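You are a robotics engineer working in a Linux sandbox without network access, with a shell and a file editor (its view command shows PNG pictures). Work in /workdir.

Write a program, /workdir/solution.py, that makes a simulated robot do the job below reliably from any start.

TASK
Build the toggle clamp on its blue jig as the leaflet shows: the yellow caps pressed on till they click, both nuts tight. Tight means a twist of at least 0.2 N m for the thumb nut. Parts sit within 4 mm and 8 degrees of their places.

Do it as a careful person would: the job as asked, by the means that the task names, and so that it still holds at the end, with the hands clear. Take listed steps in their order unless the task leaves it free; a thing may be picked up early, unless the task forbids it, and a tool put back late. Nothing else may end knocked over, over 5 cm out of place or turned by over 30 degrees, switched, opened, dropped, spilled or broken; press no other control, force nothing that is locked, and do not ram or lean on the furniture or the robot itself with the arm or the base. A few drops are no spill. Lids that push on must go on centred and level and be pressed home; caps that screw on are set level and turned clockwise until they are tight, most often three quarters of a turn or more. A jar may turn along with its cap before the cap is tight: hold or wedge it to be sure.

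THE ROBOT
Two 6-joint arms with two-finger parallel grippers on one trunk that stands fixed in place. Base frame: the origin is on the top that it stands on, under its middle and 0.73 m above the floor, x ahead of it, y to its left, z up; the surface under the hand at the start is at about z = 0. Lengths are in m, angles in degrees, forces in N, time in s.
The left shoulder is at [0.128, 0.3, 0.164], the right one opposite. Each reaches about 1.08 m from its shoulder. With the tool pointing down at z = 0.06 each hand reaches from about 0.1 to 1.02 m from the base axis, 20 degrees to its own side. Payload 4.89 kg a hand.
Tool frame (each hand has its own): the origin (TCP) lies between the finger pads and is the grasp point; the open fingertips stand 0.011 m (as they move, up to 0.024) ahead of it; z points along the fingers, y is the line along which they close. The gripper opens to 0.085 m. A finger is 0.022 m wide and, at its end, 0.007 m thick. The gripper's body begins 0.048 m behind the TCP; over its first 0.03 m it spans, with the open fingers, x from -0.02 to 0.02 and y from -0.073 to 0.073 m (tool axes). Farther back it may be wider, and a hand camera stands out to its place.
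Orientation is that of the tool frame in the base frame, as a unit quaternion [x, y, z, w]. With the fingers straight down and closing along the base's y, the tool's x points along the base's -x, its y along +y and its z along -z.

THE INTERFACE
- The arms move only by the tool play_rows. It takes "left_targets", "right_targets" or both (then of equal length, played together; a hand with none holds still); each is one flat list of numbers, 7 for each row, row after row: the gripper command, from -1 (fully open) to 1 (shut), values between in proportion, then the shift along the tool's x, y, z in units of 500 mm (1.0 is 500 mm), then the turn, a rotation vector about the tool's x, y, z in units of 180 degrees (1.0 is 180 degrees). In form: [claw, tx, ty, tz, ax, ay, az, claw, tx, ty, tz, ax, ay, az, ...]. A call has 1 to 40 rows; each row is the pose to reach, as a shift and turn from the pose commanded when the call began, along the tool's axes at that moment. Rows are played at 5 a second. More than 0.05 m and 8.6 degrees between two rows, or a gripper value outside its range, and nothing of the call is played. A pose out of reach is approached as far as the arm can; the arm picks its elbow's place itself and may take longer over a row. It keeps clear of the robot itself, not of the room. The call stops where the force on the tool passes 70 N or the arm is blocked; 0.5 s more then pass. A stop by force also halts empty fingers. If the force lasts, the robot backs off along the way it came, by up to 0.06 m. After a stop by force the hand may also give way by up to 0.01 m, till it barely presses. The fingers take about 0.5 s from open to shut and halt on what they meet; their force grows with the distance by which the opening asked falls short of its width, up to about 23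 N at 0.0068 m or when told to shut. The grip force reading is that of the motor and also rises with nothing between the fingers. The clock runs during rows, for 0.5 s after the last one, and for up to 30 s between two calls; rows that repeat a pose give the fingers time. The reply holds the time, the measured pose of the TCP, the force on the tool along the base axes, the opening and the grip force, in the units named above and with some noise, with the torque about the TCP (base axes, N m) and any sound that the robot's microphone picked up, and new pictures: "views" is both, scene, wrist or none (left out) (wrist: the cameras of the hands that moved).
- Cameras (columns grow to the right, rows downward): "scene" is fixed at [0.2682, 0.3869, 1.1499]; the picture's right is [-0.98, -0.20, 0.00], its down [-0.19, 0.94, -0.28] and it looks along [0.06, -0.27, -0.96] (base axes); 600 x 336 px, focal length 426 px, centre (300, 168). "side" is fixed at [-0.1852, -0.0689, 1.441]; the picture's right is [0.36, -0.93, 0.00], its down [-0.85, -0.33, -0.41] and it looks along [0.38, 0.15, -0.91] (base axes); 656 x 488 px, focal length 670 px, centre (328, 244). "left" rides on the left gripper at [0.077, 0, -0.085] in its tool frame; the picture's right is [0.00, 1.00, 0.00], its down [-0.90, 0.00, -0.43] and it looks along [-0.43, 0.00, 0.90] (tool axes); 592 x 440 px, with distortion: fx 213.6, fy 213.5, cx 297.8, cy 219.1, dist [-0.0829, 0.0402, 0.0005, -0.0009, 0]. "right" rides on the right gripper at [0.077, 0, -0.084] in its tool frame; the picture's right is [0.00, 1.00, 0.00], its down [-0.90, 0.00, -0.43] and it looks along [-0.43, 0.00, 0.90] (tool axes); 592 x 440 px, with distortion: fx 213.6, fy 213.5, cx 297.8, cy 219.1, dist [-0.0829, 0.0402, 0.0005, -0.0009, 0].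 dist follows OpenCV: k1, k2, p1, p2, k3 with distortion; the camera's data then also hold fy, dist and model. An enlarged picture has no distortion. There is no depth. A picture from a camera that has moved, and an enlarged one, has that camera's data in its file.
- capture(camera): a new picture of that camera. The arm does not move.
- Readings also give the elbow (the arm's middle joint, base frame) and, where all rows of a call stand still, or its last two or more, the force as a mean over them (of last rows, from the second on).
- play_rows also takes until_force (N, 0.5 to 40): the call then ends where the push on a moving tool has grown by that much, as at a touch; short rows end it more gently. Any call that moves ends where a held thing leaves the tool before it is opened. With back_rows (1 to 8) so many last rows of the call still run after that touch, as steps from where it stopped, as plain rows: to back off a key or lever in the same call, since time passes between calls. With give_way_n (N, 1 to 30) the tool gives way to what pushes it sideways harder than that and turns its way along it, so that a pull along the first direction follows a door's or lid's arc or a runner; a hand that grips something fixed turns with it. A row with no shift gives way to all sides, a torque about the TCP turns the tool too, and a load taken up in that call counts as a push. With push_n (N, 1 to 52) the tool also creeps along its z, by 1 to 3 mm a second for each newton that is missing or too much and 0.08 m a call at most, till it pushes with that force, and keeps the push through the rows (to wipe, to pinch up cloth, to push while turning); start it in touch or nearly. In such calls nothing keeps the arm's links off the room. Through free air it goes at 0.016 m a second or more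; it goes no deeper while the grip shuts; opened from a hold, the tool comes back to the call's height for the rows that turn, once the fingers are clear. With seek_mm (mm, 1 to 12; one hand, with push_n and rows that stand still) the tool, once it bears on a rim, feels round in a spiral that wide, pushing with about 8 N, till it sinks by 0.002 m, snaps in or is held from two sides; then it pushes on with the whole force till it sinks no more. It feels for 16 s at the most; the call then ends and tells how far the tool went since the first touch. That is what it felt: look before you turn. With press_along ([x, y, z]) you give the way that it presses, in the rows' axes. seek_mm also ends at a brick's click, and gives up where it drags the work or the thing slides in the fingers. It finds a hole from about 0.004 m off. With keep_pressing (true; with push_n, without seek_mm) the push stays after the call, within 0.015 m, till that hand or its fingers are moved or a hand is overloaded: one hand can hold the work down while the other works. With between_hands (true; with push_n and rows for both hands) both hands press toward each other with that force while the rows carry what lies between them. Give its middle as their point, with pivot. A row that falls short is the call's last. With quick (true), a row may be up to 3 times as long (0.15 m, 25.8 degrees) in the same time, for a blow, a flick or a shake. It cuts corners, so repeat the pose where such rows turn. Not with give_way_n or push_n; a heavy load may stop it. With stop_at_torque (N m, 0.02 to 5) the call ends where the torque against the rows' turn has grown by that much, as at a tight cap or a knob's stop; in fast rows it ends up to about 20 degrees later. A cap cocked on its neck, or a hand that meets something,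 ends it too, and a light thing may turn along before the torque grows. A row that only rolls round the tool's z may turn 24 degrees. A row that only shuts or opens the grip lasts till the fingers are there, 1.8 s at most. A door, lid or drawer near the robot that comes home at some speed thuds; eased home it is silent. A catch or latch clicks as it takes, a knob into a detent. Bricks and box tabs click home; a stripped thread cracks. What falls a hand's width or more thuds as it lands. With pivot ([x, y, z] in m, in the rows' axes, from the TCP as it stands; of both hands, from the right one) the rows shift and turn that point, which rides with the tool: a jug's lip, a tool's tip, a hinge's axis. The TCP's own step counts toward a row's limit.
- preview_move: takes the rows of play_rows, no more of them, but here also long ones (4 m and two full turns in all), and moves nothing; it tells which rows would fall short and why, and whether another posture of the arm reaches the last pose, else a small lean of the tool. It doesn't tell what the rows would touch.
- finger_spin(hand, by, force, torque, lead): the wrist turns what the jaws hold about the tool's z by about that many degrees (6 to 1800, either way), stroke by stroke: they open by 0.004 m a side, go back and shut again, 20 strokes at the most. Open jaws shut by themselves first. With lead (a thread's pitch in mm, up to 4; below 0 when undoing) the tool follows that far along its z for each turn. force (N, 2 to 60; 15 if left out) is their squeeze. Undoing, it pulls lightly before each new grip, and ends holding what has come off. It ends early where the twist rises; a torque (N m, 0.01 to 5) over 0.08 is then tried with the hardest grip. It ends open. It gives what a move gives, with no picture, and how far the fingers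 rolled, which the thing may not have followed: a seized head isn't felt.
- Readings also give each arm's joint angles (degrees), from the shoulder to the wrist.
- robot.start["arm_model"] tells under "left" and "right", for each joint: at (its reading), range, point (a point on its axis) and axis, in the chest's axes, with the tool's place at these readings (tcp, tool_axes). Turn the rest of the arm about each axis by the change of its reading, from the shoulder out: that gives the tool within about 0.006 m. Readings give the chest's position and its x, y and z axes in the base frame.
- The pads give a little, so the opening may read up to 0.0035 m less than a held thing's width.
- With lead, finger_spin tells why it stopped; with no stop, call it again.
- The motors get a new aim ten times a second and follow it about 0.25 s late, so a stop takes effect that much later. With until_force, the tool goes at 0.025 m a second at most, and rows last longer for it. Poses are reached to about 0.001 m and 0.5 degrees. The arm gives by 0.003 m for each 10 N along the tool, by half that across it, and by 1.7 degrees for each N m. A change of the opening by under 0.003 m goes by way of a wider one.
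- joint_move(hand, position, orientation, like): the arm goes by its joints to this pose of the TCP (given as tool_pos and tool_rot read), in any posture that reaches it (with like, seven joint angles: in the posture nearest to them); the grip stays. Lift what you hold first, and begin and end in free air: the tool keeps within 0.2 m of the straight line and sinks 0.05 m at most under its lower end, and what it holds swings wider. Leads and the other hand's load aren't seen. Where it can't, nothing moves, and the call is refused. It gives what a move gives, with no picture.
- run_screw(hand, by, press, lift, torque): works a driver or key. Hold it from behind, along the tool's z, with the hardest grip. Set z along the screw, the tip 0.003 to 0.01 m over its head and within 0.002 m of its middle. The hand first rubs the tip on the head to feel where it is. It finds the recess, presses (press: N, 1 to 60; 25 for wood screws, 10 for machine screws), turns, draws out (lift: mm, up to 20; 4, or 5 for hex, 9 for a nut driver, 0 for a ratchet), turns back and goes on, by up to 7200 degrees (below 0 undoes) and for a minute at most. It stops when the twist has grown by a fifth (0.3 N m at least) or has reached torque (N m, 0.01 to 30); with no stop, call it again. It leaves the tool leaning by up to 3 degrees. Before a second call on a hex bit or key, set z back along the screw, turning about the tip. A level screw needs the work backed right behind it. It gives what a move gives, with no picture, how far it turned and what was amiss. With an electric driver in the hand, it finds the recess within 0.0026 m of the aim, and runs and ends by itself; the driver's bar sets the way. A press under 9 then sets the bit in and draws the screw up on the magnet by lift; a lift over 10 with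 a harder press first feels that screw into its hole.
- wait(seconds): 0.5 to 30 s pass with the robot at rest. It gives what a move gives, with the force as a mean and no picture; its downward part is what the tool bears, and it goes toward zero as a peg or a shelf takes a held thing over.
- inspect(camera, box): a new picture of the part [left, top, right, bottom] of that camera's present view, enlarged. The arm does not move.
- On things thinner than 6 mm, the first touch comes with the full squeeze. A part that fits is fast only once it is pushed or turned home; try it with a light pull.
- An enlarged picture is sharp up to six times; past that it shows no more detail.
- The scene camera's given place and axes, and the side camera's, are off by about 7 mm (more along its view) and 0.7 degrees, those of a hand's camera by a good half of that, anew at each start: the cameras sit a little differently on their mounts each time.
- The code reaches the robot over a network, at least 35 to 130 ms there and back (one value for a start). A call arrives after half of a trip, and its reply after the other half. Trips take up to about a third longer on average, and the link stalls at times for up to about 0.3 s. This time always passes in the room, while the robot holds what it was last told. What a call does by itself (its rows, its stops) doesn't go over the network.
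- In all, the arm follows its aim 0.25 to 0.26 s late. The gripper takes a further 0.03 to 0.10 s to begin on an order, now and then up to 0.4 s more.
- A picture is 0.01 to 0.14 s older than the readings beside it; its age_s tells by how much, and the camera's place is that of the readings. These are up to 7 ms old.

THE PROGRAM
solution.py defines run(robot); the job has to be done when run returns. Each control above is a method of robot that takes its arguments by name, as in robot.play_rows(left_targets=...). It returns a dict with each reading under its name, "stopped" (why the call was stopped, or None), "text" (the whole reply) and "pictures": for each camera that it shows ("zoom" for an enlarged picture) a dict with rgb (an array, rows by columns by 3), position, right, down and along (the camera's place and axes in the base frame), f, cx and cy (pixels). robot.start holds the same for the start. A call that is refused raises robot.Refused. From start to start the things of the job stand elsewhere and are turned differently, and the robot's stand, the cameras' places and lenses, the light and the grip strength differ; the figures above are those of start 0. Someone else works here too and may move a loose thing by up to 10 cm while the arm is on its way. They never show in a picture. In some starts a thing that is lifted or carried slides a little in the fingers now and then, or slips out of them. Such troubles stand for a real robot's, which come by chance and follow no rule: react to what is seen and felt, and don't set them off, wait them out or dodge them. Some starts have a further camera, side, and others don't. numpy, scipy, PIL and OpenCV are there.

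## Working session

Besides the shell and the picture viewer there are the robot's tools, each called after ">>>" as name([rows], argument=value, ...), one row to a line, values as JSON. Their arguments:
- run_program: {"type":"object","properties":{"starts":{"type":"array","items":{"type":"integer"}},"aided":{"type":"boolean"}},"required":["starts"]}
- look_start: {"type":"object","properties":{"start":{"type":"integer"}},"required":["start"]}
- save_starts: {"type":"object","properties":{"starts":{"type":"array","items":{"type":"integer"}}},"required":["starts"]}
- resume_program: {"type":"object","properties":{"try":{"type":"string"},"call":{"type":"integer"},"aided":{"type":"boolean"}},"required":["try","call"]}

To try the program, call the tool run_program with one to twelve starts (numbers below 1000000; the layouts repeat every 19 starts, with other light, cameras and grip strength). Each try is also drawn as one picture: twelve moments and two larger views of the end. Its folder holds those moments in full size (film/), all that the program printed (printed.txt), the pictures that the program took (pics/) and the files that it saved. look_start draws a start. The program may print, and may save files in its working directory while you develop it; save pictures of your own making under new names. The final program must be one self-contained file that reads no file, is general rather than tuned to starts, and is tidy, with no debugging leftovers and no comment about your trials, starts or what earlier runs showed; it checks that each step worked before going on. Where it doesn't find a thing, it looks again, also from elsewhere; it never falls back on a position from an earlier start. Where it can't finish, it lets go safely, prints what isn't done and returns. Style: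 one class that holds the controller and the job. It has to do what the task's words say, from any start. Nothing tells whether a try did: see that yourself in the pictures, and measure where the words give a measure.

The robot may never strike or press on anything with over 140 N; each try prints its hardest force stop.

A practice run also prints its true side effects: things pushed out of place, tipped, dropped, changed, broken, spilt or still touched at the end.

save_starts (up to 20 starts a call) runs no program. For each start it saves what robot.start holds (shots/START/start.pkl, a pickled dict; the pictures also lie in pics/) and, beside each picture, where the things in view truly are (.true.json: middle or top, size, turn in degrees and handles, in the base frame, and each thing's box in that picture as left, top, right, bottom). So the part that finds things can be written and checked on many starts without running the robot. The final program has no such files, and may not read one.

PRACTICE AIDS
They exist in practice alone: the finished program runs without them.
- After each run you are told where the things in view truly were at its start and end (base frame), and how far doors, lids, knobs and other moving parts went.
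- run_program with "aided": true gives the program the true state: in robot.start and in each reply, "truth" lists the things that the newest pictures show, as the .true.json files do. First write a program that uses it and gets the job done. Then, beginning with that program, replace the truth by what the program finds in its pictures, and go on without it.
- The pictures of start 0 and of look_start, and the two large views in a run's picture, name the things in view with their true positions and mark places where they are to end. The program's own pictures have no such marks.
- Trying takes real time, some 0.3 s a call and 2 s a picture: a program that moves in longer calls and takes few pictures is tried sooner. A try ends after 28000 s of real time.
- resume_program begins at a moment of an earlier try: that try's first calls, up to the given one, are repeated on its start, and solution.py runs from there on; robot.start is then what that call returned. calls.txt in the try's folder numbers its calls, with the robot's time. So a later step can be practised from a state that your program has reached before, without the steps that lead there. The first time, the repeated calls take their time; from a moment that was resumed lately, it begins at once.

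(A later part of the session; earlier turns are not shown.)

View /workdir/runs/031_start83/film.png

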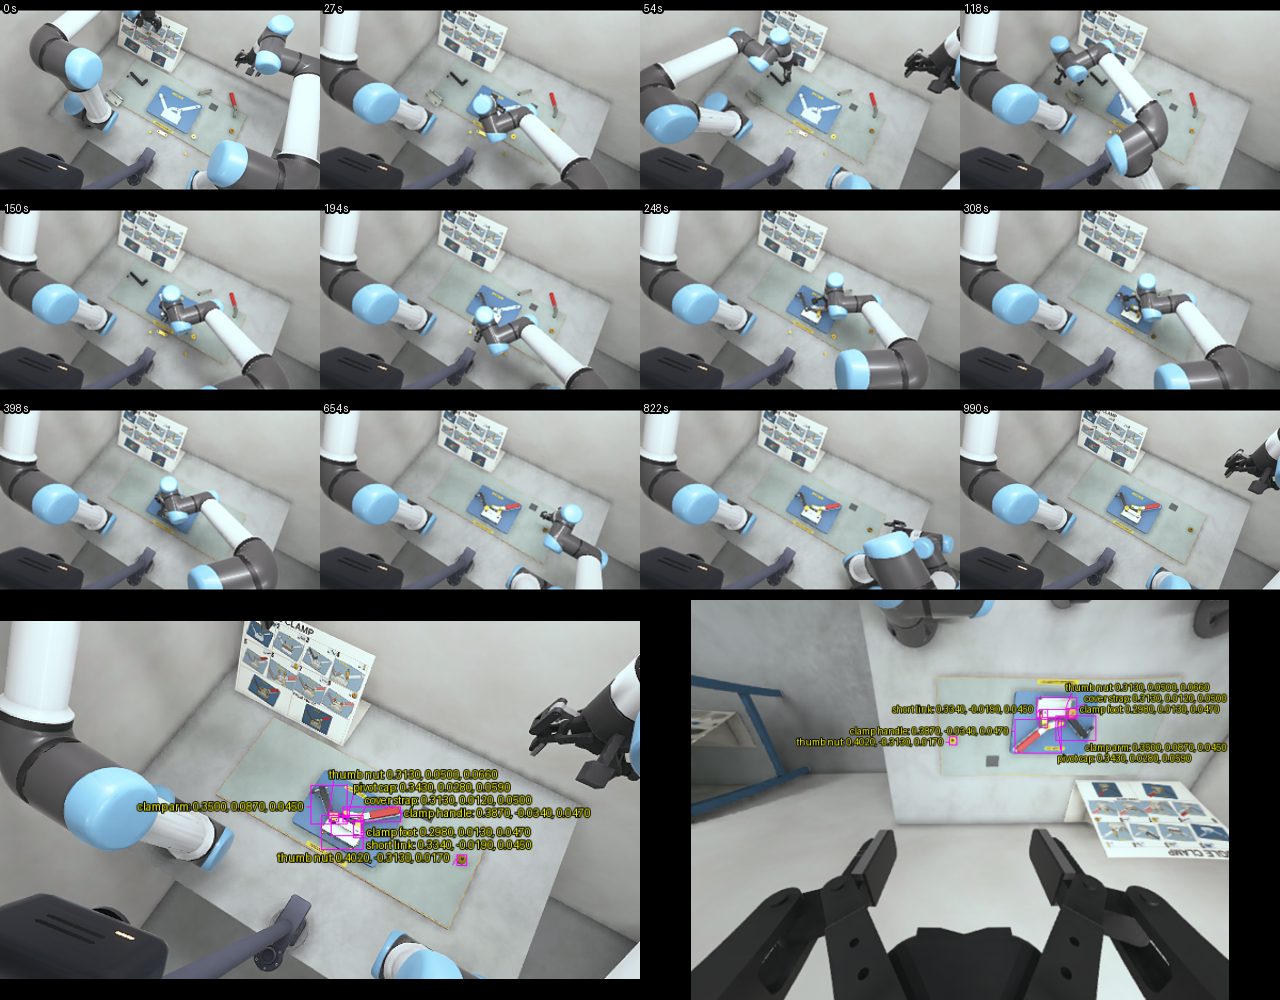

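```bash
cd /workdir && cat dev/p5_job.py
```

```text
# ---------------------------------------------------------------- the job

SIDES = {"left": 1, "right": -1}
OTHER = {"left": "right", "right": "left"}
OPEN = 85
MARGIN, ROBOT_MARGIN = 6.0, 17.0  # room kept round the arm, and on top of that from the robot itself
HOVER = 55  # how far short of a grip the hand takes its last look
THREAD_PITCH, THREAD_LENGTH = 1.25, 7.5
SPIN_TORQUE, FIRM_TORQUE, TIGHT_TORQUE = 0.4, 0.34, 0.2  # N m: where spinning ends, what is aimed at, what is asked
LENS = shift(77, 0, -85) @ turn(-25.5 * Y) @ turn(90 * Z)  # a hand camera's nominal pose in the tool frame

# The robot's mast, which stands between its arms.
POLE = spheres(((0, 0, 10), (0, 0, 50), 50, 2), ((-20, 0, 100), (48, 0, 100), 32, 3),
               ((-8, 0, 90), (-170, 0, 740), 28, 22), ((-130, -40, 850), (-130, 40, 850), 65, 2))

# The workplace in the jig's frame: raised flats as middle, half size and height, then the walls and the leaflet.
FLATS = [((30, 60.5), (380, 160), BOARD_TOP), ((30, 37.4), (134.4, 96.9), JIG_TOP)]
SIDE_WALL, BACK_WALL, LEAFLET_END, LEAFLET_FOOT = -595, 437, -40, 237

# The leaflet's steps: the part, its height over the jig, how far above that it meets its pins, and what locates it.
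STEPS = [("foot", foot_shape, 0, 9, [("jig", LEFT_STUD), ("jig", RIGHT_STUD)]),
         ("arm", arm_shape, 5, 40, [("foot", LEFT_STUD), ("jig", 0.8 * ARM_END)]),
         ("link", link_shape, 5, 40, [("foot", RIGHT_STUD), ("jig", LINK_PIN)]),
         ("handle", handle_shape, 15, 19, [("arm", ARM_PIN), ("link", LINK_PIN)]),
         ("left cap", cap_shape, 27, 9, [("arm", ARM_PIN)]),
         ("right cap", cap_shape, 27, 9, [("link", LINK_PIN)]),
         ("strap", strap_shape, 17, 28, [("foot", LEFT_STUD), ("foot", RIGHT_STUD)]),
         ("left nut", nut_shape, 33.2, 11.8, [("foot", LEFT_STUD)]),
         ("right nut", nut_shape, 33.2, 11.8, [("foot", RIGHT_STUD)])]


class ClampBuilder:
    """Finds the kit with the hand cameras and puts the clamp together, part by part."""

    def __init__(self, robot):
        self.robot, self.reading = robot, robot.start
        chest = np.array(robot.start["chest position"])
        self.arm = {hand: arm_figures(robot.start["arm_model"][hand], chest) for hand in SIDES}
        self.aims = {hand: self.tool(hand) for hand in SIDES}
        self.jaws = dict.fromkeys(SIDES, OPEN)
        self.mount = dict.fromkeys(SIDES, np.eye(4))
        self.hand, self.load = "right", None
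        self.jig = Record(name="jig", part=jig_shape(), pose=None, fitted=True)
        shapes = {make: make() for _, make, *_ in STEPS}
        self.things = [Record(name=name, part=shapes[make], level=level, rise=rise, anchors=anchors,
                              pose=None, fitted=False, strayed=False) for name, make, level, rise, anchors in STEPS]
        self.named = {thing.name: thing for thing in [self.jig, *self.things]}
        self.parked = {hand: self.arm_at(hand, self.parking(hand)) for hand in SIDES}
        self.mirages = []  # parts and places where a closer look or a grip didn't find them
        self.barred = []  # hands and grips that proved out of reach
        self.slack = []  # nuts that are on but not tight
        self.snapped = False

    # ------------------------------------------------------------ moving

    @property
    def aim(self):
        """The pose last commanded to the working hand."""
        return self.aims[self.hand]

    @aim.setter
    def aim(self, pose):
        self.aims[self.hand] = pose

    def call(self, control, **arguments):
        reply = getattr(self.robot, control)(**arguments)
        if "left_tool_pos" in reply:
            self.reading = reply
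        for sound in re.findall(r"snap|click|pop", str(reply.get("heard"))):
            self.snapped = sound != "pop"
        return reply

    def tool(self, hand=None):
        hand = hand or self.hand
        pose = shift(*1000 * np.array(self.reading[hand + "_tool_pos"]))
        pose[:3, :3] = Rotation.from_quat(self.reading[hand + "_tool_rot"]).as_matrix()
        return pose

    def width(self):
        return 1000 * self.reading[self.hand + "_gripper_width"]

    def rows(self, poses):
        """The poses as the working hand's rows."""
        rows, spin = [], np.zeros(3)
        for pose in poses:
            step = inverse(self.aim) @ pose
            vector = rotation_vector(step)
            spin = min((vector, vector - 360 * unit(vector)), key=lambda other: length(other - spin))
            rows += [1 - 2 * self.jaws[self.hand] / OPEN, *step[:3, 3] / 500, *spin / 180]
        return {self.hand + "_targets": list(map(float, rows))}

    def reachable(self, poses):
        """Whether the robot finds that it can follow the poses, as far as rows can express their turn."""
        turned = np.cumsum([length(rotation_vector(inverse(a) @ b)) for a, b in zip([self.aim, *poses], poses)])
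        poses = poses[:np.searchsorted(turned, 330)]
        return "short" not in self.call("preview_move", **self.rows(poses[::-1 - len(poses) // 40][::-1]))["text"]

    def play(self, poses, **options):
        """Plays the poses as rows. Returns why the arm stopped early, or None."""
        for first in range(0, len(poses), 20):
            batch = poses[first:first + 20]
            reply = self.call("play_rows", **self.rows(batch), **options)
            stopped = reply["stopped"] or ("out of reach" if "short by" in reply["text"] else None)
            if "row's line" in str(stopped):
                line = [pose for a, b in zip([self.aim, *batch], batch) for pose in [a, *straight(a, b, 0.1)]]
                self.aim = min(line, key=lambda pose: length((pose - self.tool())[:3, 3]))
            else:
                self.aim = self.tool() if stopped else batch[-1]
            if self.load and ("left the tool" in str(stopped) or not self.holding(self.load.width)):
                self.lose_load()
                return "the hand is empty"
            if stopped:
                return stopped
        return None

    def set_jaws(self, opening):
        self.jaws[self.hand] = opening
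        self.play([self.aim])

    def parking(self, hand):
        return hand_down(self.arm[hand].base + (320, -135 * SIDES[hand], 440))

    def arm_at(self, hand, tool):
        """An arm as spheres. Where its posture is unknown, its base stands for it."""
        joints = posture(self.arm[hand], tool)
        if joints is None:
            return np.array([[*self.arm[hand].base, 200]])
        return np.vstack(arm_spheres(self.arm[hand], tool, joints))

    def clearance(self, hand, tool, other_arm):
        """The arm's room to spare from itself, the other arm and the furniture; below zero where it can't go."""
        joints = posture(self.arm[hand], tool)
        if joints is None or abs(joints.roll) > 168 or abs(joints.bearing) > 160:
            return -100.0
        inner, middle, outer = arm_spheres(self.arm[hand], tool, joints)
        moving = np.vstack([inner[6:], middle, outer])
        gaps = [min(gap(outer, inner), gap(outer[7:], middle[:11]), gap(moving, other_arm)) - ROBOT_MARGIN,
                gap(moving, POLE), (moving[:-1, 2] - moving[:-1, 3]).min()]
        if self.load:
            carried = apply(tool @ self.load.held, self.load.thing.part.points[::60])
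            gaps.append(gap(np.c_[carried, np.zeros(len(carried))], np.vstack([inner, other_arm, POLE])))
        if self.jig.pose is not None:
            (x, y, _), z, radius = apply(inverse(self.jig.pose), moving[:, :3]).T, moving[:, 2], moving[:, 3]
            leaflet = np.maximum.reduce([0.866 * (LEAFLET_FOOT - y) + 0.5 * z, x - LEAFLET_END, z - 270])
            gaps += [(np.minimum(x - SIDE_WALL, BACK_WALL - y) - radius).min() - 3, (leaflet - radius)[:-1].min()]
        return min(gaps)

    def safe_height(self, tool):
        """The height at which a hand turned like this, and what it holds, pass over everything on the bench."""
        lowest = (gripper_shape(round(self.width())).points @ tool[2, :3]).min()
        if self.load:
            lowest = min(lowest, (apply(self.load.held, self.load.thing.part.points) @ tool[2, :3]).min())
        tops = [apply(pose, part.points)[:, 2].max() for part, pose in self.bodies()]
        return max([58.0, *tops]) + 12 - lowest

    def routes(self, goal):
        """Lists of poses that lead over the things on the bench to the goal with the arm clear."""
        hand, arm, start = self.hand, self.arm[self.hand], self.aim
        room = functools.partial(self.clearance, hand, other_arm=self.arm_at(OTHER[hand], self.aims[OTHER[hand]]))
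        if room(goal) < MARGIN / 2:
            return
        height, least = max(self.safe_height(start), self.safe_height(goal)), min(MARGIN / 2, room(start)) - 2

        def way_out(pose):
            rise = max(0, height - pose[2, 3])
            up = max([shift(z=rise) @ pose, pose @ shift(z=rise / min(pose[2, 2], -0.5))],
                     key=lambda up: min(room(up), 12))
            out = max([up] + [shift(*way) @ up for way in circle((0, 0), 70)[::5]], key=lambda out: min(room(out), 25))
            return [pose] + (straight(pose, up, 30) if rise else []) + (straight(up, out, 35) if out is not up else [])
        leaving, arriving = way_out(start), way_out(goal)[::-1]
        hubs = [hand_down(arm.base + (x, -y * SIDES[hand], z), yaw)
                for x, y, z in ((330, 230, 0), (380, 120, 160), (300, 380, 60)) for yaw in (0, 90, -90)]
        for stops in [[]] + [[hub] for hub in hubs]:
            stops = [leaving[-1], *stops, arriving[0]]
            poses = leaving[1:] + [pose for a, b in zip(stops, stops[1:]) for pose in sweep(arm, a, b)] + arriving[1:]
            if all(room(pose) > least for pose in poses):
                yield poses

    def travel(self, goal, onward=()):
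        """Moves through free air to the goal, if the onward poses are in reach too. Returns whether it got there."""
        for tolerance in (2.5, 5):
            routes = itertools.islice(self.routes(goal), 3)
            poses = next((poses for poses in routes if self.reachable([*poses, *onward])), None)
            if poses is None or self.play(poses + [goal]):
                return False
            error = inverse(goal) @ self.tool()
            if length(error[:3, 3]) < tolerance and length(rotation_vector(error)) < tolerance / 2.5:
                # The arm lands with some scatter, so one reading corrects the commanded pose only in part.
                self.aim = goal @ shift(*0.3 * error[:3, 3]) @ turn(0.3 * rotation_vector(error))
                return True
            self.aim = self.tool()
        return False

    def glide(self, goal, step=10.0, **options):
        """A short straight move. Returns why the arm stopped early, or None."""
        return self.play(straight(self.aim, goal, step), **options)

    def park(self):
        goal = self.parking(self.hand)
        return length((self.aim - goal)[:3, 3]) < 20 or self.travel(goal)

    def use(self, hand):
        """Makes this the working hand, with the other one parked."""
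        self.hand = OTHER[hand]
        if not self.park():
            raise RuntimeError(f"the {self.hand} arm could not be parked")
        self.hand = hand

    # ------------------------------------------------------------ the bench

    def ground(self, points, grow=0.0):
        """The height of the table, the board or the jig under the points."""
        local = apply(inverse(self.jig.pose), points)[:, :2]
        heights = [top * (np.abs(local - middle) < np.add(half, grow)).all(1) for middle, half, top in FLATS]
        return np.max(heights, axis=0)

    def bodies(self, but=None):
        """The shape and pose of each thing that is known to lie on the bench."""
        return [(thing.part, thing.pose) for thing in self.named.values()
                if thing.pose is not None and thing is not but]

    def clamp(self):
        """The shape and pose of the jig and of each part that is fitted."""
        return [(thing.part, thing.pose) for thing in self.named.values() if thing.fitted]

    def surroundings(self, point, but):
        """Points on the ground and on the other things round a point."""
        fine, coarse = np.mgrid[-40:41:2.5, -40:41:2.5], np.mgrid[-150:151:9, -150:151:9]
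        grid = np.hstack([fine.reshape(2, -1), coarse.reshape(2, -1)]).T
        grid = np.c_[grid + point[:2], np.zeros(len(grid))]
        grid[:, 2] = self.ground(grid, 2.5)
        things = np.vstack([apply(pose, part.points) for part, pose in self.bodies(but)])
        things = things[(things[:, 2] > self.ground(things) + 1) & (np.abs(things - point) < 150).all(1)]
        return Record(ground=grid, things=things)

    def overlaps(self, thing, pose):
        """Whether the part would take up the room of another one, whose pose is only rough while it is loose."""
        points, middle = apply(pose, thinned(thing.part.points, 200)), apply(pose, thing.part.centre)
        for other in self.things:
            if other is not thing and other.pose is not None \
                    and length(apply(other.pose, other.part.centre) - middle) < other.part.radius + thing.part.radius:
                gaps = cdist(points, apply(other.pose, other.part.points)).min(1)
                if (gaps < 2.5).mean() > 0.5 or not other.fitted and (gaps < 5).mean() > 0.35:
                    return True
        return False

    def seat(self, thing):
        """Where the part belongs, by the parts that locate it."""
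        hosts = [(self.named[host], flat(point)) for host, point in thing.anchors]
        found = np.array([apply(host.pose if host.fitted else self.seat(host), point) for host, point in hosts])
        drawn = np.array([point for _, point in hosts]) * (len(hosts) > 1)
        yaw = heading(found[-1] - found[0]) - heading(drawn[-1] - drawn[0])
        return shift(*found.mean(0)[:2], JIG_TOP + thing.level) @ turn(yaw * Z) @ shift(*-drawn.mean(0))

    # ------------------------------------------------------------ looking

    def look(self, point, radius):
        """An enlarged picture of the room round a point."""
        lens, tool = self.robot.start["pictures"][self.hand], self.tool()
        local, size = apply(inverse(tool @ LENS), point), np.array(lens["rgb"].shape[1::-1])
        half = size / size[1] * np.clip(lens["f"] * radius / local[2], size[1] / 12, size[1] / 2)
        middle = np.clip(local[:2] / local[2] * lens["f"] + (lens["cx"], lens["cy"]), half, size - half)
        box = np.r_[middle - half, middle + half].round().tolist()
        picture = self.call("inspect", camera=self.hand, box=box)["pictures"]["zoom"]
        axes = Rotation.from_matrix(np.c_[picture["right"], picture["down"], picture["along"]])
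        tool[:3, :3] = axes.as_matrix() @ LENS[:3, :3].T
        return Record(rgb=picture["rgb"], f=picture["f"], centre=np.array([picture["cx"], picture["cy"]]) - 0.5,
                      nominal=tool @ LENS, camera=tool @ LENS @ self.mount[self.hand], tool=tool,
< truncated lines 271-560 >
...ad.thing)):
            if length((apply(pose, part.centre) - apply(place, part.centre))[:2]) < 40:
                load.thing.pose = place
                return
        points = apply(pose, part.points)
        load.thing.pose, load.thing.strayed = shift(z=(self.ground(points) - points[:, 2]).max()) @ pose, True

    def pick(self, thing):
        """Finds a loose part and grips it. Returns whether it is in the hand and can be fitted as it is held."""
        part, views, steady = thing.part, self.locate(thing), False
        for _ in range(12):
            plan = self.plan(thing)
            if plan is None:
                return False
            self.use(plan.hand)
            above = plan.pick @ shift(z=-HOVER)
            step = inverse(self.aim) @ above
            poised = steady and length(step[:3, 3]) < 15 and length(rotation_vector(step)) < 20
            if poised and self.reachable([above, plan.pick]):
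                if self.grasp(thing, plan):
                    return plan.fits
                break
            if not self.travel(above, [plan.pick]):
                self.barred.append((plan.hand, plan.pick))
                continue
            views = [*views[-2:], self.look(apply(thing.pose, part.centre), part.radius + 12)]
            pose, score = self.best_fit(thing, [thing.pose], views)
            if min(score, self.credit(thing, pose, views[-1:])) < 0.38:
                break
            thing.pose, steady = pose, True
        self.mirages.append((part, apply(thing.pose, part.centre)))
        thing.strayed = True
        return False

    def grasp(self, thing, plan):
        """Feels its way down round the part and shuts the jaws. Returns whether they hold the expected width."""
        above, near = plan.pick @ shift(z=-HOVER), plan.pick @ shift(z=-18)
        around = self.surroundings(plan.pick[:3, 3], thing)
        points = apply(inverse(plan.pick), np.vstack([around.ground, around.things]))
        spare = next((spare for spare in (18, 14, 10) if hand_gap(points, plan.width, plan.width + spare) > 0.8), 7)
        self.jaws[self.hand] = min(OPEN, plan.width + spare)
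        self.glide(above)
        self.play(straight(above, near, 10) + straight(near, plan.pick, 2), until_force=4)
        if length((self.aim - plan.pick)[:3, 3]) < 2.5:
            self.set_jaws(0)
            if self.holding(plan.width):
                held = inverse(self.tool()) @ thing.pose
                held[1, 3] = (inverse(plan.pick) @ thing.pose)[1, 3]
                self.load = Record(thing=thing, width=plan.width, held=held, origin=thing.pose, place=plan.place)
                thing.pose = None
                return True
        self.release(plan.width + spare)
        return False

    def release(self, opening):
        """Opens the jaws a little and draws the hand away."""
        self.load = None
        self.set_jaws(min(OPEN, opening))
        self.glide(shift(z=45) @ self.aim)
        self.jaws[self.hand] = OPEN
        self.glide(shift(z=15) @ self.aim)

    def put_down(self):
        """Lays the held part on a free spot of the board, as upright as the hold allows."""
        load, thing = self.load, self.load.thing
        self.travel(placed_at(self.aim, (*self.aim[:2, 3], self.safe_height(self.aim))))
        if self.load:
            self.check_load()
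        lying = set_upright(thing.part, load)[0]
        for spot in self.free_spots(thing.part):
            tools = [shift(*spot) @ turn(yaw * Z) @ lying @ inverse(load.held) for yaw in range(0, 360, 30)]
            tool, cost = self.best_tool(self.hand, tools, load.width, self.surroundings(spot, thing))
            if self.load and cost < np.inf and self.travel(shift(z=20) @ tool):
                self.glide(tool, 1.5, until_force=3)
                yaw = heading((tool @ load.held)[:3, 0])
                thing.pose = shift(*spot) @ turn(yaw * Z) @ shift(*-thing.part.centre[:2])
                self.release(load.width + 12)
            if self.load is None:
                return
        raise RuntimeError(f"there is no place to put the {thing.name} down")

    def make_room(self, thing):
        """Checks the loose parts next to one that can't be gripped, and lays those that are really there elsewhere."""
        points = apply(thing.pose, thing.part.points[::10])
        for other in self.things:
            if other is not thing and not other.fitted and other.pose is not None \
                    and cdist(points[:, :2], apply(other.pose, other.part.points[::10])[:, :2]).min() < 30:
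                if self.examine(other):
                    self.pick(other)
                else:
                    other.pose = None
                if self.load:
                    self.put_down()

    def check_load(self):
        """Measures how the part lies in the hand. Returns whether it was seen there."""
        load, part, others = self.load, self.load.thing.part, self.bodies()
        view = self.look(apply(self.tool() @ load.held, part.centre), part.radius + 8)

        def fitted(slip):
            pose = view.tool @ slip @ load.held
            for reaches in ((3, 2, 1.5), (1, 0.7, 0.5)):
                pose = refine(part, pose, [view], reaches, (1, 1, 1, 2, 2, 2), others)
            return pose, likeness(part, pose, view, others)
        pose, score = fitted(np.eye(4))
        if score < 0.6:
            slips = [shift(x, 0, z) @ turn(pitch * Y, (0, 0, 18))
                     for x, z, pitch in itertools.product((0, -5, 5), (0, 5), (0, -10, 10, -22, 22))]
            slid, slid_score = max(map(fitted, slips), key=lambda fit: fit[1])
            if slid_score > score + 0.08:
                pose, score = slid, slid_score
        if score > 0.3:
            load.held = inverse(view.tool) @ pose
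        return score > 0.3

    # ------------------------------------------------------------ fitting

    def fit(self, thing):
        """Carries the held part to its seat and makes it fast there. Returns whether that was done."""
        part, seat, load = thing.part, self.seat(thing), self.load
        around, up, goal = self.surroundings(apply(seat, part.centre), thing), shift(z=thing.rise + 7), load.place
        for _ in range(2):
            if not (self.travel(up @ goal) and self.check_load()):
                return False
            goal = min((variant @ inverse(load.held) for variant in alike(part, seat)),
                       key=lambda tool: length(rotation_vector(inverse(goal) @ tool)))
            if not self.fits_as_held(goal, around) or self.glide(up @ goal):
                return False
            self.snapped = False
            if self.insert(thing, goal) and (part.name != "cap" or self.press_home()):
                return self.screw_on(thing) if part.name == "nut" else self.let_go(thing)
            if not self.load or self.glide(shift(z=(up @ goal - self.aim)[2, 3]) @ self.aim, 5):
                return False
        return False

    def fits_as_held(self, goal, around):
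        """Whether the hand has room at the goal, however the part has shifted. A nut must lie on the tool's axis."""
        load = self.load
        if load.thing.part.name == "nut" and (length(apply(load.held, load.thing.part.centre)[:2]) > 1.6
                                              or angle_between(load.held[:3, 2], -Z) > 5):
            return False
        points = apply(inverse(goal), np.vstack([around.ground, around.things]))
        return angle_between(goal[:3, 2], -Z) < 45 and hand_gap(points, load.width, load.width + 4) > -1

    def insert(self, thing, goal):
        """Lowers the held part over its pins, feeling for them if it meets a rim. Returns whether it got down."""
        allowed = {"nut": THREAD_LENGTH + 1, "cap": 3.5}.get(thing.part.name, 1.8)
        entry = thing.rise - 6
        heights = np.r_[np.arange(thing.rise + 3, entry, -1), np.arange(entry, 3, -2.5), np.arange(3, -2.1, -1)]
        for feeling in (False, True):
            if feeling:
                self.play([self.aim] * 3, push_n=10, seek_mm=3, press_along=(-self.aim[2, :3]).tolist())
                self.aim = self.tool()
                goal = placed_at(goal, (*self.tool()[:2, 3], goal[2, 3]))
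            below = heights[heights < self.aim[2, 3] - goal[2, 3]]
            if self.load:
                self.play([shift(z=z) @ goal for z in np.unique(below)[::-1]], until_force=8)
            if not self.load or self.tool()[2, 3] - goal[2, 3] < allowed:
                break
        return bool(self.load) and self.tool()[2, 3] - goal[2, 3] < allowed

    def press_home(self):
        """Presses the held cap down, a little harder each time, till it clicks."""
        for force in (12, 16, 21):
            if self.load and not self.snapped:
                self.glide(shift(z=-2 - force / 2.5) @ self.aim, 0.7, until_force=force)
        return self.snapped

    def spin(self, degrees):
        """Turns the nut between the fingers, clockwise from above. Returns whether that ended early."""
        lead = np.copysign(THREAD_PITCH, degrees)
        reply = self.call("finger_spin", hand=self.hand, by=degrees, lead=lead, torque=SPIN_TORQUE)
        self.aim, self.jaws[self.hand] = self.tool(), self.width()
        return bool(reply["stopped"])

    def wring(self):
        """Turns the nut on in steps with the hardest grip, and lets go. Returns the most twist that it bore at rest.

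        What the fingers can pass on rises and falls as they slide over the knurl, so the steps span more than a notch.
        """
        opening, start, most = self.jaws[self.hand], self.aim, 0.0
        self.set_jaws(0)
        for angle in range(3, 46, 3):
            stopped = self.play([start @ turn(angle * Z)])
            most = max(most, self.reading[self.hand + "_ft_torque"][2])
            if stopped or most > FIRM_TORQUE:
                break
        self.set_jaws(opening)
        self.glide(start)
        return most

    def screw_on(self, thing):
        """Runs the nut down its stud till it is tight on the strap. A nut that won't go down is taken off again.

        Fingers that slip short of a firm twist still move the nut a little with each stroke, so they get more rounds.
        """
        part, seat, load, height = thing.part, self.seat(thing), self.load, THREAD_LENGTH
        self.load, twists = None, []
        for degrees in [360] + [900] * 8:
            stiff = self.spin(degrees)
            expected = max(0, height - THREAD_PITCH * self.reading["fingers rolled"] / 360)
            view = self.look(apply(seat, part.centre), 30)
            fits = [refine(part, shift(z=z) @ seat, [view], (2, 1.5, 1, 0.7, 0.5), (0.4, 0.4, 5, 0.5, 0.5, 1))
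                    for z in (expected, (expected + height) / 2, height)]
            thing.pose = max(fits, key=lambda pose: likeness(part, pose, view))
            height = thing.pose[2, 3] - seat[2, 3]
            if likeness(part, thing.pose, view) < 0.4 or height > expected + 3 or stiff and height > 2:
                return self.take_off(load)
            grip = (*thing.pose[:2, 3], thing.pose[2, 3] + 6.5 + tip_reach(load.width))
            self.glide(hand_down(grip, facing(self.aim)))
            if height < 2 and (stiff or expected == 0):
                twists.append(self.wring())
                if twists[-1] > (FIRM_TORQUE if len(twists) < 3 else TIGHT_TORQUE):
                    break
        else:
            if height > 2:
                return self.take_off(load)
            self.slack.append(thing.name)
        self.release(load.width + 10)
        thing.fitted = True
        return True

    def take_off(self, load):
        """Unscrews a nut that went on badly, and holds it again."""
        for _ in range(5):
            self.spin(-900)
            if self.holding(load.width):
                self.load, self.jaws[self.hand], load.thing.pose = load, 0, None
                return False
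        self.release(load.width + 10)
        raise RuntimeError(f"the {load.thing.name} could be neither tightened nor taken off")

    def let_go(self, thing):
        """Leaves the part in its seat. Returns whether it is seen to sit there, at once or from another side."""
        part, seat = thing.part, self.seat(thing)
        self.release(self.width() + 8)
        middle, others = apply(seat, part.centre), self.bodies(thing)
        views = [self.look(middle, part.radius + 8)]
        for aside in (90, -180, None):
            thing.pose = refine(part, seat, views, (3, 2, 1.5, 1, 0.7, 0.5), (3, 3, 3, 3, 3, 3), others)
            seated = (length(apply(thing.pose, part.centre) - middle) < 2.5
                      and apart(part, thing.pose, seat) < 2.5 + part.radius / 30)
            if seated and np.mean([likeness(part, thing.pose, view, others) for view in views]) > 0.4:
                thing.pose = refine(part, seat, views, (1.5, 1, 0.7, 0.5), (1, 1, 0.01, 0.01, 0.01, 1), others)
                thing.fitted = True
                break
            if aside:
                view = self.look_from(middle, part.radius + 15, 150 + part.radius, facing(self.aim) + aside, -12)
                views += [view] if view else []
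        return thing.fitted

    # ------------------------------------------------------------ the whole job

    def prepare(self):
        """Finds the jig, calibrates both hand cameras on it and finds the loose parts."""
        self.jig.pose, views = self.find_jig(), []
        for hand in (self.hand, OTHER[self.hand]):
            self.use(hand)
            far_views = self.survey()
            self.calibrate(far_views)
            views += far_views
        self.take_stock(views)

    def build(self, thing):
        """Fits one part, with a new grip whenever it slips, moves or won't go in as it is held."""
        for _ in range(8):
            if self.pick(thing) and self.fit(thing):
                return
            if self.load:
                self.put_down()
            elif not thing.strayed and self.plan(thing) is None:
                self.make_room(thing)
        raise RuntimeError(f"the {thing.name} could not be fitted")

    def clear_hands(self):
        if self.load:
            self.put_down()
        self.use(OTHER[self.hand])

    def run(self):
        try:
            self.prepare()
            for thing in self.things:
                self.build(thing)
        except (RuntimeError, self.robot.Refused) as trouble:
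            print(f"Stopped: {trouble}.")
        try:
            self.clear_hands()
        except (RuntimeError, self.robot.Refused) as trouble:
            print(f"The hands are not clear: {trouble}.")
        missing = [f"fitting the {thing.name}" for thing in self.things if not thing.fitted]
        missing += [f"tightening the {name}" for name in self.slack]
        if missing:
            print(f"Not done: {', '.join(missing)}.")
        else:
            print("The clamp is built: both caps clicked, both nuts are tight.")
```

```bash
cd /workdir && cat dev/mont.py | head -30; cd runs/031_start83/pics; ls *.png | tail -34 | tr '\n' ' '; cd /workdir; python - <<'E'
import cv2,glob,numpy as np
fs=sorted(glob.glob('runs/031_start83/pics/*_zoom.png'))[-30:]
ims=[]
for f in fs:
    im=cv2.resize(cv2.imread(f),(296,220))
    cv2.putText(im,f.split('/')[-1][:3],(4,16),0,0.55,(0,0,255),2)
    ims.append(im)
while len(ims)%6: ims.append(ims[0]*0)
cv2.imwrite('tmp/m83.png',np.vstack([np.hstack(ims[i:i+6]) for i in range(0,len(ims),6)]))
E
```

```text
import sys
from PIL import Image, ImageDraw
out=sys.argv[1]; n=int(sys.argv[2]); fs=sys.argv[3:]
ims=[Image.open(f).convert('RGB') for f in fs]
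w=max(i.width for i in ims); h=max(i.height for i in ims)
W=Image.new('RGB',(w*n,h*((len(ims)+n-1)//n)))
for i,im in enumerate(ims):
    ImageDraw.Draw(im).text((3,3),fs[i].split('/')[-1],fill=(255,0,0))
    W.paste(im,((i%n)*w,(i//n)*h))
W.save(out)
243_zoom.png 246_zoom.png 250_zoom.png 257_zoom.png 262_zoom.png 266_zoom.png 270_zoom.png 274_zoom.png 293_zoom.png 296_zoom.png 306_zoom.png 309_zoom.png 312_zoom.png 316_zoom.png 327_zoom.png 330_zoom.png 341_zoom.png 344_zoom.png 347_zoom.png 350_zoom.png 363_zoom.png 366_zoom.png 369_zoom.png 380_zoom.png 383_zoom.png 386_zoom.png 390_zoom.png 400_zoom.png 403_zoom.png 407_zoom.png 410_zoom.png 413_zoom.png 416_zoom.png 419_zoom.png 
```

View /workdir/tmp/m83.png

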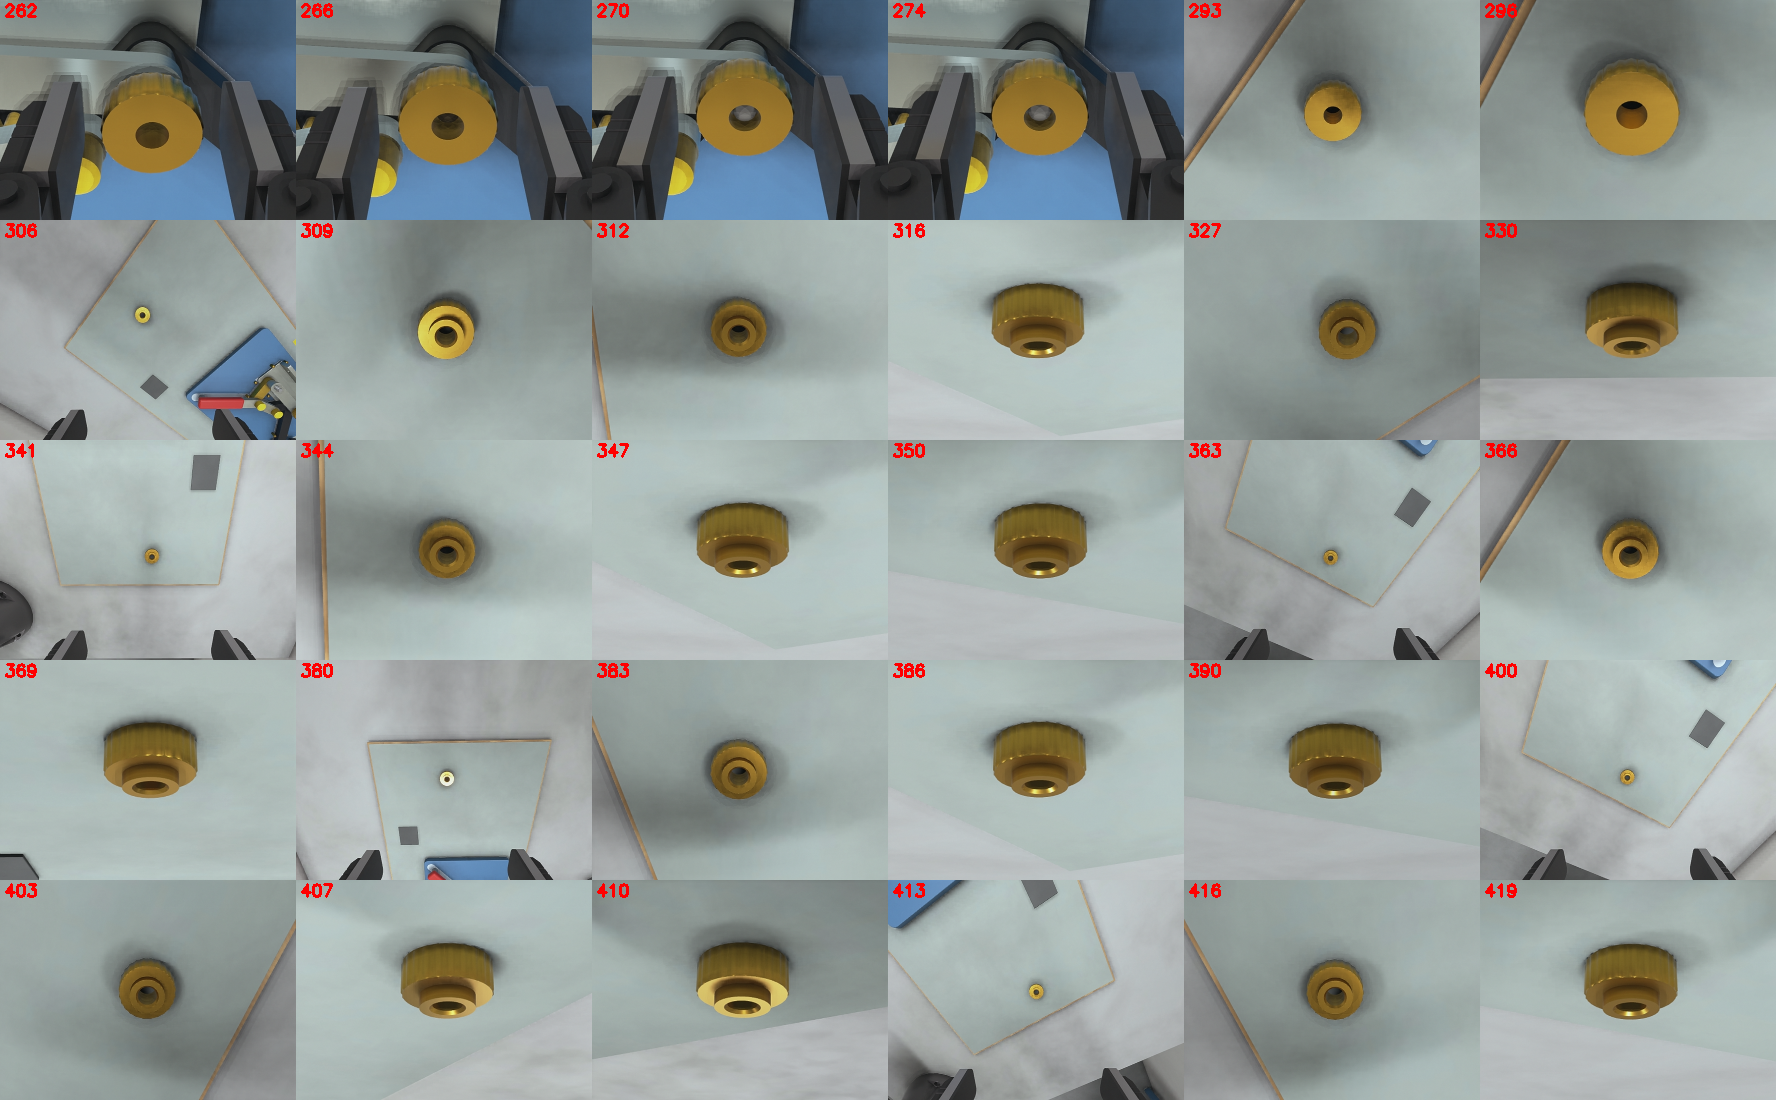

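```bash
cd /workdir && sed -n 268,565p dev/p5_job.py
```

```text
        tool[:3, :3] = axes.as_matrix() @ LENS[:3, :3].T
        return Record(rgb=picture["rgb"], f=picture["f"], centre=np.array([picture["cx"], picture["cy"]]) - 0.5,
                      nominal=tool @ LENS, camera=tool @ LENS @ self.mount[self.hand], tool=tool,
                      gripper=gripper_shape(round(self.width())), known=[], cache={})

    def look_from(self, point, radius, distance, yaw, pitch=0):
        """Looks at a point from this side, or from the nearest that the hand can take. Returns the view, or None."""
        back = shift(0.18 * distance - LENS[0, 3], 0, -distance - LENS[2, 3])
        for aside, lean in itertools.product((0, 30, -30, 180, 60, -60, 90, -90, 135, -135), (0, -15, 15)):
            if self.travel(hand_down(point, yaw + aside, pitch + lean) @ back):
                return self.look(point, radius)
        return None

    def find_jig(self):
        """The jig's pose, looked for from one place after another over the bench."""
        jig, scope = self.jig.part, scope_round((0, 0, BOARD_TOP), np.inf, 4)
        for hand, x, y in (("right", 330, 0), ("left", 330, 200), ("right", 330, -250), ("right", 450, 0)):
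            self.use(hand)
            view = self.look_from((x, y, 0), 400, 420, 0)
            poses = [refine(jig, pose, [view], (8, 6, 4, 3, 2, 2), (20, 20, 3, 0.5, 0.5, 10))
                     for pose in itertools.islice(match_outline(view, jig, 0 * Z, scope) if view else [], 4)]
            for pose in sorted(poses, key=lambda pose: -likeness(jig, pose, view))[:1]:
                if likeness(jig, pose, view) > 0.4:
                    return shift(*pose[:2, 3], JIG_TOP) @ turn(heading(pose[:3, 0]) * Z)
        raise RuntimeError("the jig was not found")

    def survey(self, nudge=(0, 0)):
        """Views of the working hand's side of the bench."""
        side, ahead = SIDES[self.hand], heading(self.jig.pose[:3, 1])
        points = [apply(self.jig.pose, (30 - side * out + nudge[0], 35 + nudge[1], -20)) for out in (30, 190, 350)]
        views = [self.look_from(point, 215, 370, ahead + 90 * side) for point in points]
        return [view for view in views if view]

    def calibrate(self, far_views):
        """Learns how the working hand's camera sits on its mount, from views of the jig."""
        jig, ahead = self.jig, heading(self.jig.pose[:3, 1])
        views = [self.look_from(apply(jig.pose, (x, y, 0)), 90, 195, ahead + yaw * SIDES[self.hand], pitch)
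                 for x, y, yaw, pitch in ((30, 50, 140, -10), (-10, 30, 60, 12), (30, 20, 0, -25), (70, 50, -70, 12))]
        views = [view for view in views if view]
        if len(views) >= 3:
            jig.pose, self.mount[self.hand] = calibrate_camera(jig.part, jig.pose, views + far_views)
        if len(views) < 3 or min(edge_support(jig.part, jig.pose, view) for view in views) < 0.4:
            raise RuntimeError(f"the {self.hand} camera's views of the jig don't agree")

    def discount_fitted(self, views):
        """Keeps the edges of the labels, the jig and the fitted parts from being taken for a loose part's."""
        for view in views:
            if not view.known:
                view.known, view.cache = [(labels_shape(), self.jig.pose), *self.clamp()], {}

    def sightings(self, part, view, tilts, scope):
        """Rough poses at which the view seems to show the part, each set down. The leaflet's pictures don't count."""
        def possible(pose):
            points = apply(pose, thinned(part.points, 60))
            x, y, _ = apply(inverse(self.jig.pose), points).T
            return (((x < LEAFLET_END - 30) & (y > LEAFLET_FOOT)).mean() < 0.15
                    and in_sight(view, points, ()).mean() > 0.6 and colour_support(part, pose, view) > 0.4)
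        poses = [pose for tilt in tilts for pose in itertools.islice(
            filter(possible, match_outline(view, part, tilt, scope)), 1 if len(tilts) > 20 else 2 if any(tilt) else 4)]
        sightings = []
        for pose in poses:
            low = toward_camera(view, part, pose, self.misfit(part, pose))
            high = self.lowered(view, part, toward_camera(view, part, low, 40))
            sightings += [low, high] if high[2, 3] > low[2, 3] + 6 else [low]
        return sightings

    def lowered(self, view, part, pose):
        """The pose moved down the line of sight till the part meets the ground or the clamp."""
        for _ in range(5):
            step = self.misfit(part, pose)
            pose = toward_camera(view, part, pose, step)
            if step > -1.5:
                break
        return pose

    def air_under(self, points):
        """How far each point is above the ground or from the clamp and the jig's posts."""
        gaps = points[:, 2] - self.ground(points, 3)
        if gaps.max() > 0 and self.ground(points, 30).max() == JIG_TOP:
            rests = np.vstack([apply(pose, part.points) for part, pose in self.clamp()])
            gaps = np.minimum(gaps, cKDTree(rests[rests[:, 2] > JIG_TOP + 1]).query(points)[0] - 1.5)
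        return gaps

    def misfit(self, part, pose):
        """How far a part would have to rise, or to sink (below zero), to come to rest."""
        points = apply(pose, thinned(part.points, 800))
        return max(0.0, (self.ground(points, -3) - points[:, 2]).max()) - max(0.0, self.air_under(points).min())

    def doubt(self, part, pose, tolerance):
        """1 for a part that could rest like this, more for one that is sunk, afloat or out of balance."""
        points = apply(pose, thinned(part.points, 800))
        gaps = self.air_under(points)
        feet = cv2.convexHull(points[gaps < max(0, gaps.min()) + 6, :2].astype(np.float32))
        overhang = -cv2.pointPolygonTest(feet, tuple(points.mean(0)[:2]), True)
        return 1 + (self.misfit(part, pose) / tolerance) ** 2 + min(1.0, max(0, overhang - 4) / 15) ** 2

    def credit(self, thing, pose, views):
        """How well the views bear out this pose of a loose part, and whether the part could lie like that."""
        if self.overlaps(thing, pose):
            return 0.0
        borne = np.mean([likeness(thing.part, pose, view, self.clamp()) for view in views])
        return borne / self.doubt(thing.part, pose, 12 if len(views) == 1 else 5)

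    def candidates(self, part, view, views, stage):
        """Poses of a part that a view suggests, each with its likeness in all views that show it.

        The stages try the part upright, then fallen over, then at any tilt on the jig, then at any tilt anywhere.
        """
        def fitted(pose, view):
            return refine(part, pose, [view], (5, 4, 3, 2, 1.5, 1), (10, 10, 3, 10, 10, 10))
        if (part.name, stage) not in view.cache:
            view.cache[part.name, stage] = found = []
            tilts = [part.leans, part.falls, all_tilts(part), all_tilts(part)][stage]
            middle, reach = (apply(self.jig.pose, (30, 37, 6)), 175) if stage == 2 else (5 * Z, np.inf)
            for pose in self.sightings(part, view, tilts, scope_round(middle, reach, 2.5)):
                pose = fitted(pose, view)
                if likeness(part, pose, view) > 0.25:
                    pose = fitted(toward_camera(view, part, pose, self.misfit(part, pose)), view)
                    scores = [likeness(part, pose, view, self.clamp())]
                    scores += [likeness(part, fitted(pose, other), other, self.clamp()) for other in views
                               if other is not view and visible_edges(other, part, pose)[1] > 0.8] or [0.7 * scores[0]]
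                    found.append((pose, np.mean(scores) / self.doubt(part, pose, 12)))
        return view.cache[part.name, stage]

    def search(self, thing, views):
        """The likeliest pose of a loose part in wide views, or None."""
        part, best, best_rank = thing.part, None, 0
        self.discount_fitted(views)
        for stage, enough in enumerate((0.62, 0.45, 0.38, 0)):
            for view in views:
                for pose, score in self.candidates(part, view, views, stage) if best_rank < 0.65 else ():
                    middle = apply(pose, part.centre)
                    refuted = sum(seen is part and length(middle - at) < 25 for seen, at in self.mirages)
                    rank = score * (0.85 if stage else 1) * 0.7 ** refuted
                    if score > 0.27 and rank > best_rank and not self.overlaps(thing, pose):
                        best, best_rank = pose, rank
            if best_rank > enough:
                break
        return best

    def take_stock(self, views):
        """Finds all loose parts anew, the most distinct ones first."""
        loose = [thing for thing in self.things if not thing.fitted]
        for thing in loose:
            thing.pose = None
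        order = ("handle", "foot", "arm", "link", "nut", "cap", "strap")
        for thing in sorted(loose, key=lambda thing: order.index(thing.part.name)):
            thing.pose = self.search(thing, views)

    def ranked_fits(self, thing, poses, views):
        """Fits a loose part to close views from each of the poses. Returns pairs of pose and credit, the best first."""
        self.discount_fitted(views)
        fits = [refine(thing.part, pose, views, (5, 4, 3, 2, 1.5, 1, 0.7, 0.5), (10, 10, 5, 15, 15, 15), self.clamp())
                for pose in poses]
        return sorted(((pose, self.credit(thing, pose, views)) for pose in fits), key=lambda fit: -fit[1])

    def best_fit(self, thing, poses, views):
        """The best fit from these poses and from their look-alikes, and its credit."""
        part, pose = thing.part, self.ranked_fits(thing, poses, views)[0][0]
        turns = [0 * Z, 180 * Z, 180 * pose[:3, 0], 12 * X, -12 * X, 12 * Y, -12 * Y]
        return self.ranked_fits(thing, [turn(vector, apply(pose, part.centre)) @ pose for vector in turns], views)[0]

    def guesses(self, thing, view):
        """The poses that a close view suggests for a part that may lie in any way round its last known place."""
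        part, (x, y, z) = thing.part, apply(thing.pose, thing.part.centre)
        level = max(self.ground(np.array([[x, y, z]]))[0], z - 15)
        scope = scope_round((x, y, level), part.radius + 45, 1.5)
        poses = self.sightings(part, view, part.leans + part.falls + all_tilts(part), scope)
        return [toward_camera(view, part, pose, self.misfit(part, pose) + rise)
                for pose, _ in self.ranked_fits(thing, poses, [view])[:6] for rise in (0, 8)]

    def examine(self, thing):
        """Looks closely at where a loose part was last seen, twice if in doubt. Returns the views if it is there."""
        part, middle = thing.part, apply(thing.pose, thing.part.centre)
        plan = self.plan(thing)
        reaches = {hand: length((middle - self.arm[hand].base)[:2]) for hand in SIDES}
        nearest = min(SIDES, key=lambda hand: abs(reaches[hand] - 450) - 150 * (hand == self.hand))
        self.use(plan.hand if plan else nearest)
        yaw = facing(plan.pick) if plan else 0
        aside = np.copysign(100, wrap(facing(self.aim) - yaw))
        views, poses, score = [], [], 0
        for side in (yaw + aside, yaw - aside / 4):
            view = self.look_from(apply(thing.pose, part.centre), part.radius + 35, 170 + part.radius, side, -12)
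            if view is None:
                break
            views.append(view)
            pose, score = self.best_fit(thing, [thing.pose], views)
            if score < 0.68:
                poses += self.guesses(thing, view)
                pose, score = self.best_fit(thing, [pose, *poses], views)
            if score > 0.3:
                thing.pose = toward_camera(view, part, pose, self.misfit(part, pose) * (len(views) == 1))
            if not 0.3 < score < 0.68:
                break
        if score > 0.42:
            return views
        self.mirages.append((part, middle))
        return None

    def locate(self, thing):
        """Finds a loose part: where it was, then round there, then all over the bench. Returns close views of it."""
        for attempt in range(thing.strayed, 5):
            if attempt == 1 and thing.pose is not None:
                view = self.look_from(apply(thing.pose, thing.part.centre), 190, 330, facing(self.aim))
                thing.pose = self.search(thing, [view] if view else [])
            elif attempt:
                views = []
                for hand in (self.hand, OTHER[self.hand]):
                    self.use(hand)
                    views += self.survey([(0, 0), (0, 0), (70, -70), (-70, 50)][attempt - 1])
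                self.take_stock(views)
            close_views = thing.pose is not None and self.examine(thing)
            if close_views:
                thing.strayed = False
                return close_views
        raise RuntimeError(f"the {thing.name} was not found")

    # ------------------------------------------------------------ planning

    def hand_cost(self, hand, tool, width, around):
        """How awkward it is to have the hand there with its jaws round this width; infinite where it can't be."""
        lean = np.degrees(np.arccos(np.clip(-tool[2, 2], -1, 1)))
        if lean > MOST_LEAN or any(by == hand and length((pose - tool)[:3, 3]) < 12
                                   and length(rotation_vector(inverse(pose) @ tool)) < 20 for by, pose in self.barred):
            return np.inf
        floor, things = (hand_gap(apply(inverse(tool), points), width, width + 7)
                         for points in (around.ground, around.things))
        if min(floor, things) < 0.8:
            return np.inf
        room = np.inf
        for back in (0, HOVER, 90):
            room = min(room, self.clearance(hand, tool @ shift(z=-back), self.parked[OTHER[hand]]))
            if room < MARGIN:
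                return np.inf
        return lean / 10 + max(0, 30 - room) ** 2 / 50 + max(0, 5 - things)

    def wrist_cost(self, hand, tool):
        """A small cost for rolling the wrist from where it is now."""
        now, then = (posture(self.arm[hand], pose) for pose in (self.aims[hand], tool))
        return abs(then.roll - now.roll) / 200 if now and then else 0.0

    def best_tool(self, hand, tools, width, around):
        """The handiest of these tool poses, and its cost."""
        costs = [self.hand_cost(hand, tool, width, around) for tool in tools]
        costs = [cost + self.wrist_cost(hand, tool) if cost < np.inf else cost for cost, tool in zip(costs, tools)]
        return tools[np.argmin(costs)], min(costs)

    def handiest(self, hand, part, pose, way, around):
        """The best tool pose for holding a part at this pose in this way, and its cost."""
        if part.period == 0:
            # Grips on a round part are set level, and square to the edges that it may lie against.
            level = np.cross(Z, pose[:3, 2]) if abs(pose[2, 2]) < 0.97 else self.jig.pose[:3, 0]
            pose = pose @ turn(heading(level @ pose[:3, :3]) * Z)
        return self.best_tool(hand, [variant @ inverse(way.held) for variant in alike(part, pose)], way.width, around)

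    def plan(self, thing):
        """The best way to pick a part up: so that the same hand can fit it, else so that it can be laid down better."""
        part, seat = thing.part, self.seat(thing)
        here, there = (self.surroundings(apply(pose, part.centre), thing) for pose in (thing.pose, seat))
        best, least = None, np.inf
        for way in holds(part):
            if way.cost >= least or part.period and (thing.pose[2, :3] @ way.held[2, :3]) > 0:
                continue
            for hand in SIDES:
                pick, cost = self.handiest(hand, part, thing.pose, way, here)
                cost += way.cost + 2 * (hand != self.hand)
                if cost >= least:
                    continue
                place, onward = self.handiest(hand, part, seat, way, there) if way.fits else set_upright(part, way)
                if cost + onward < least and hand_gap(apply(way.held, part.points), way.width + 2, way.width + 7) > 0:
                    least = cost + onward
                    best = Record(hand=hand, pick=pick, place=place, width=way.width, fits=way.fits, cost=least)
        return best

    def free_spots(self, part):
        """Points on the board, the roomiest and nearest first."""
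        spots = apply(self.jig.pose, [(30 + side * out, y, BOARD_TOP - JIG_TOP)
                                      for side in (1, -1) for out in range(190, 320, 30) for y in range(-30, 160, 30)])
        taken = np.vstack([apply(pose, body.points[::10]) for body, pose in self.bodies()])
        room = cdist(spots[:, :2], taken[:, :2]).min(1) - part.radius
        way = np.linalg.norm((spots - self.aim[:3, 3])[:, :2], axis=1)
        return spots[np.argsort(way / 25 - np.minimum(room, 45))][:20]

    # ------------------------------------------------------------ handling

    def holding(self, width):
        return abs(self.width() - width + 1) < 4

    def lose_load(self):
        """Notes that the part has left the fingers, and where to look for it first."""
        load, self.load, self.jaws[self.hand] = self.load, None, OPEN
        part, pose = load.thing.part, self.tool() @ load.held
        for place in (load.origin, self.seat(load.thing)):
            if length((apply(pose, part.centre) - apply(place, part.centre))[:2]) < 40:
                load.thing.pose = place
                return
        points = apply(pose, part.points)
        load.thing.pose, load.thing.strayed = shift(z=(self.ground(points) - points[:, 2]).max()) @ pose, True
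```

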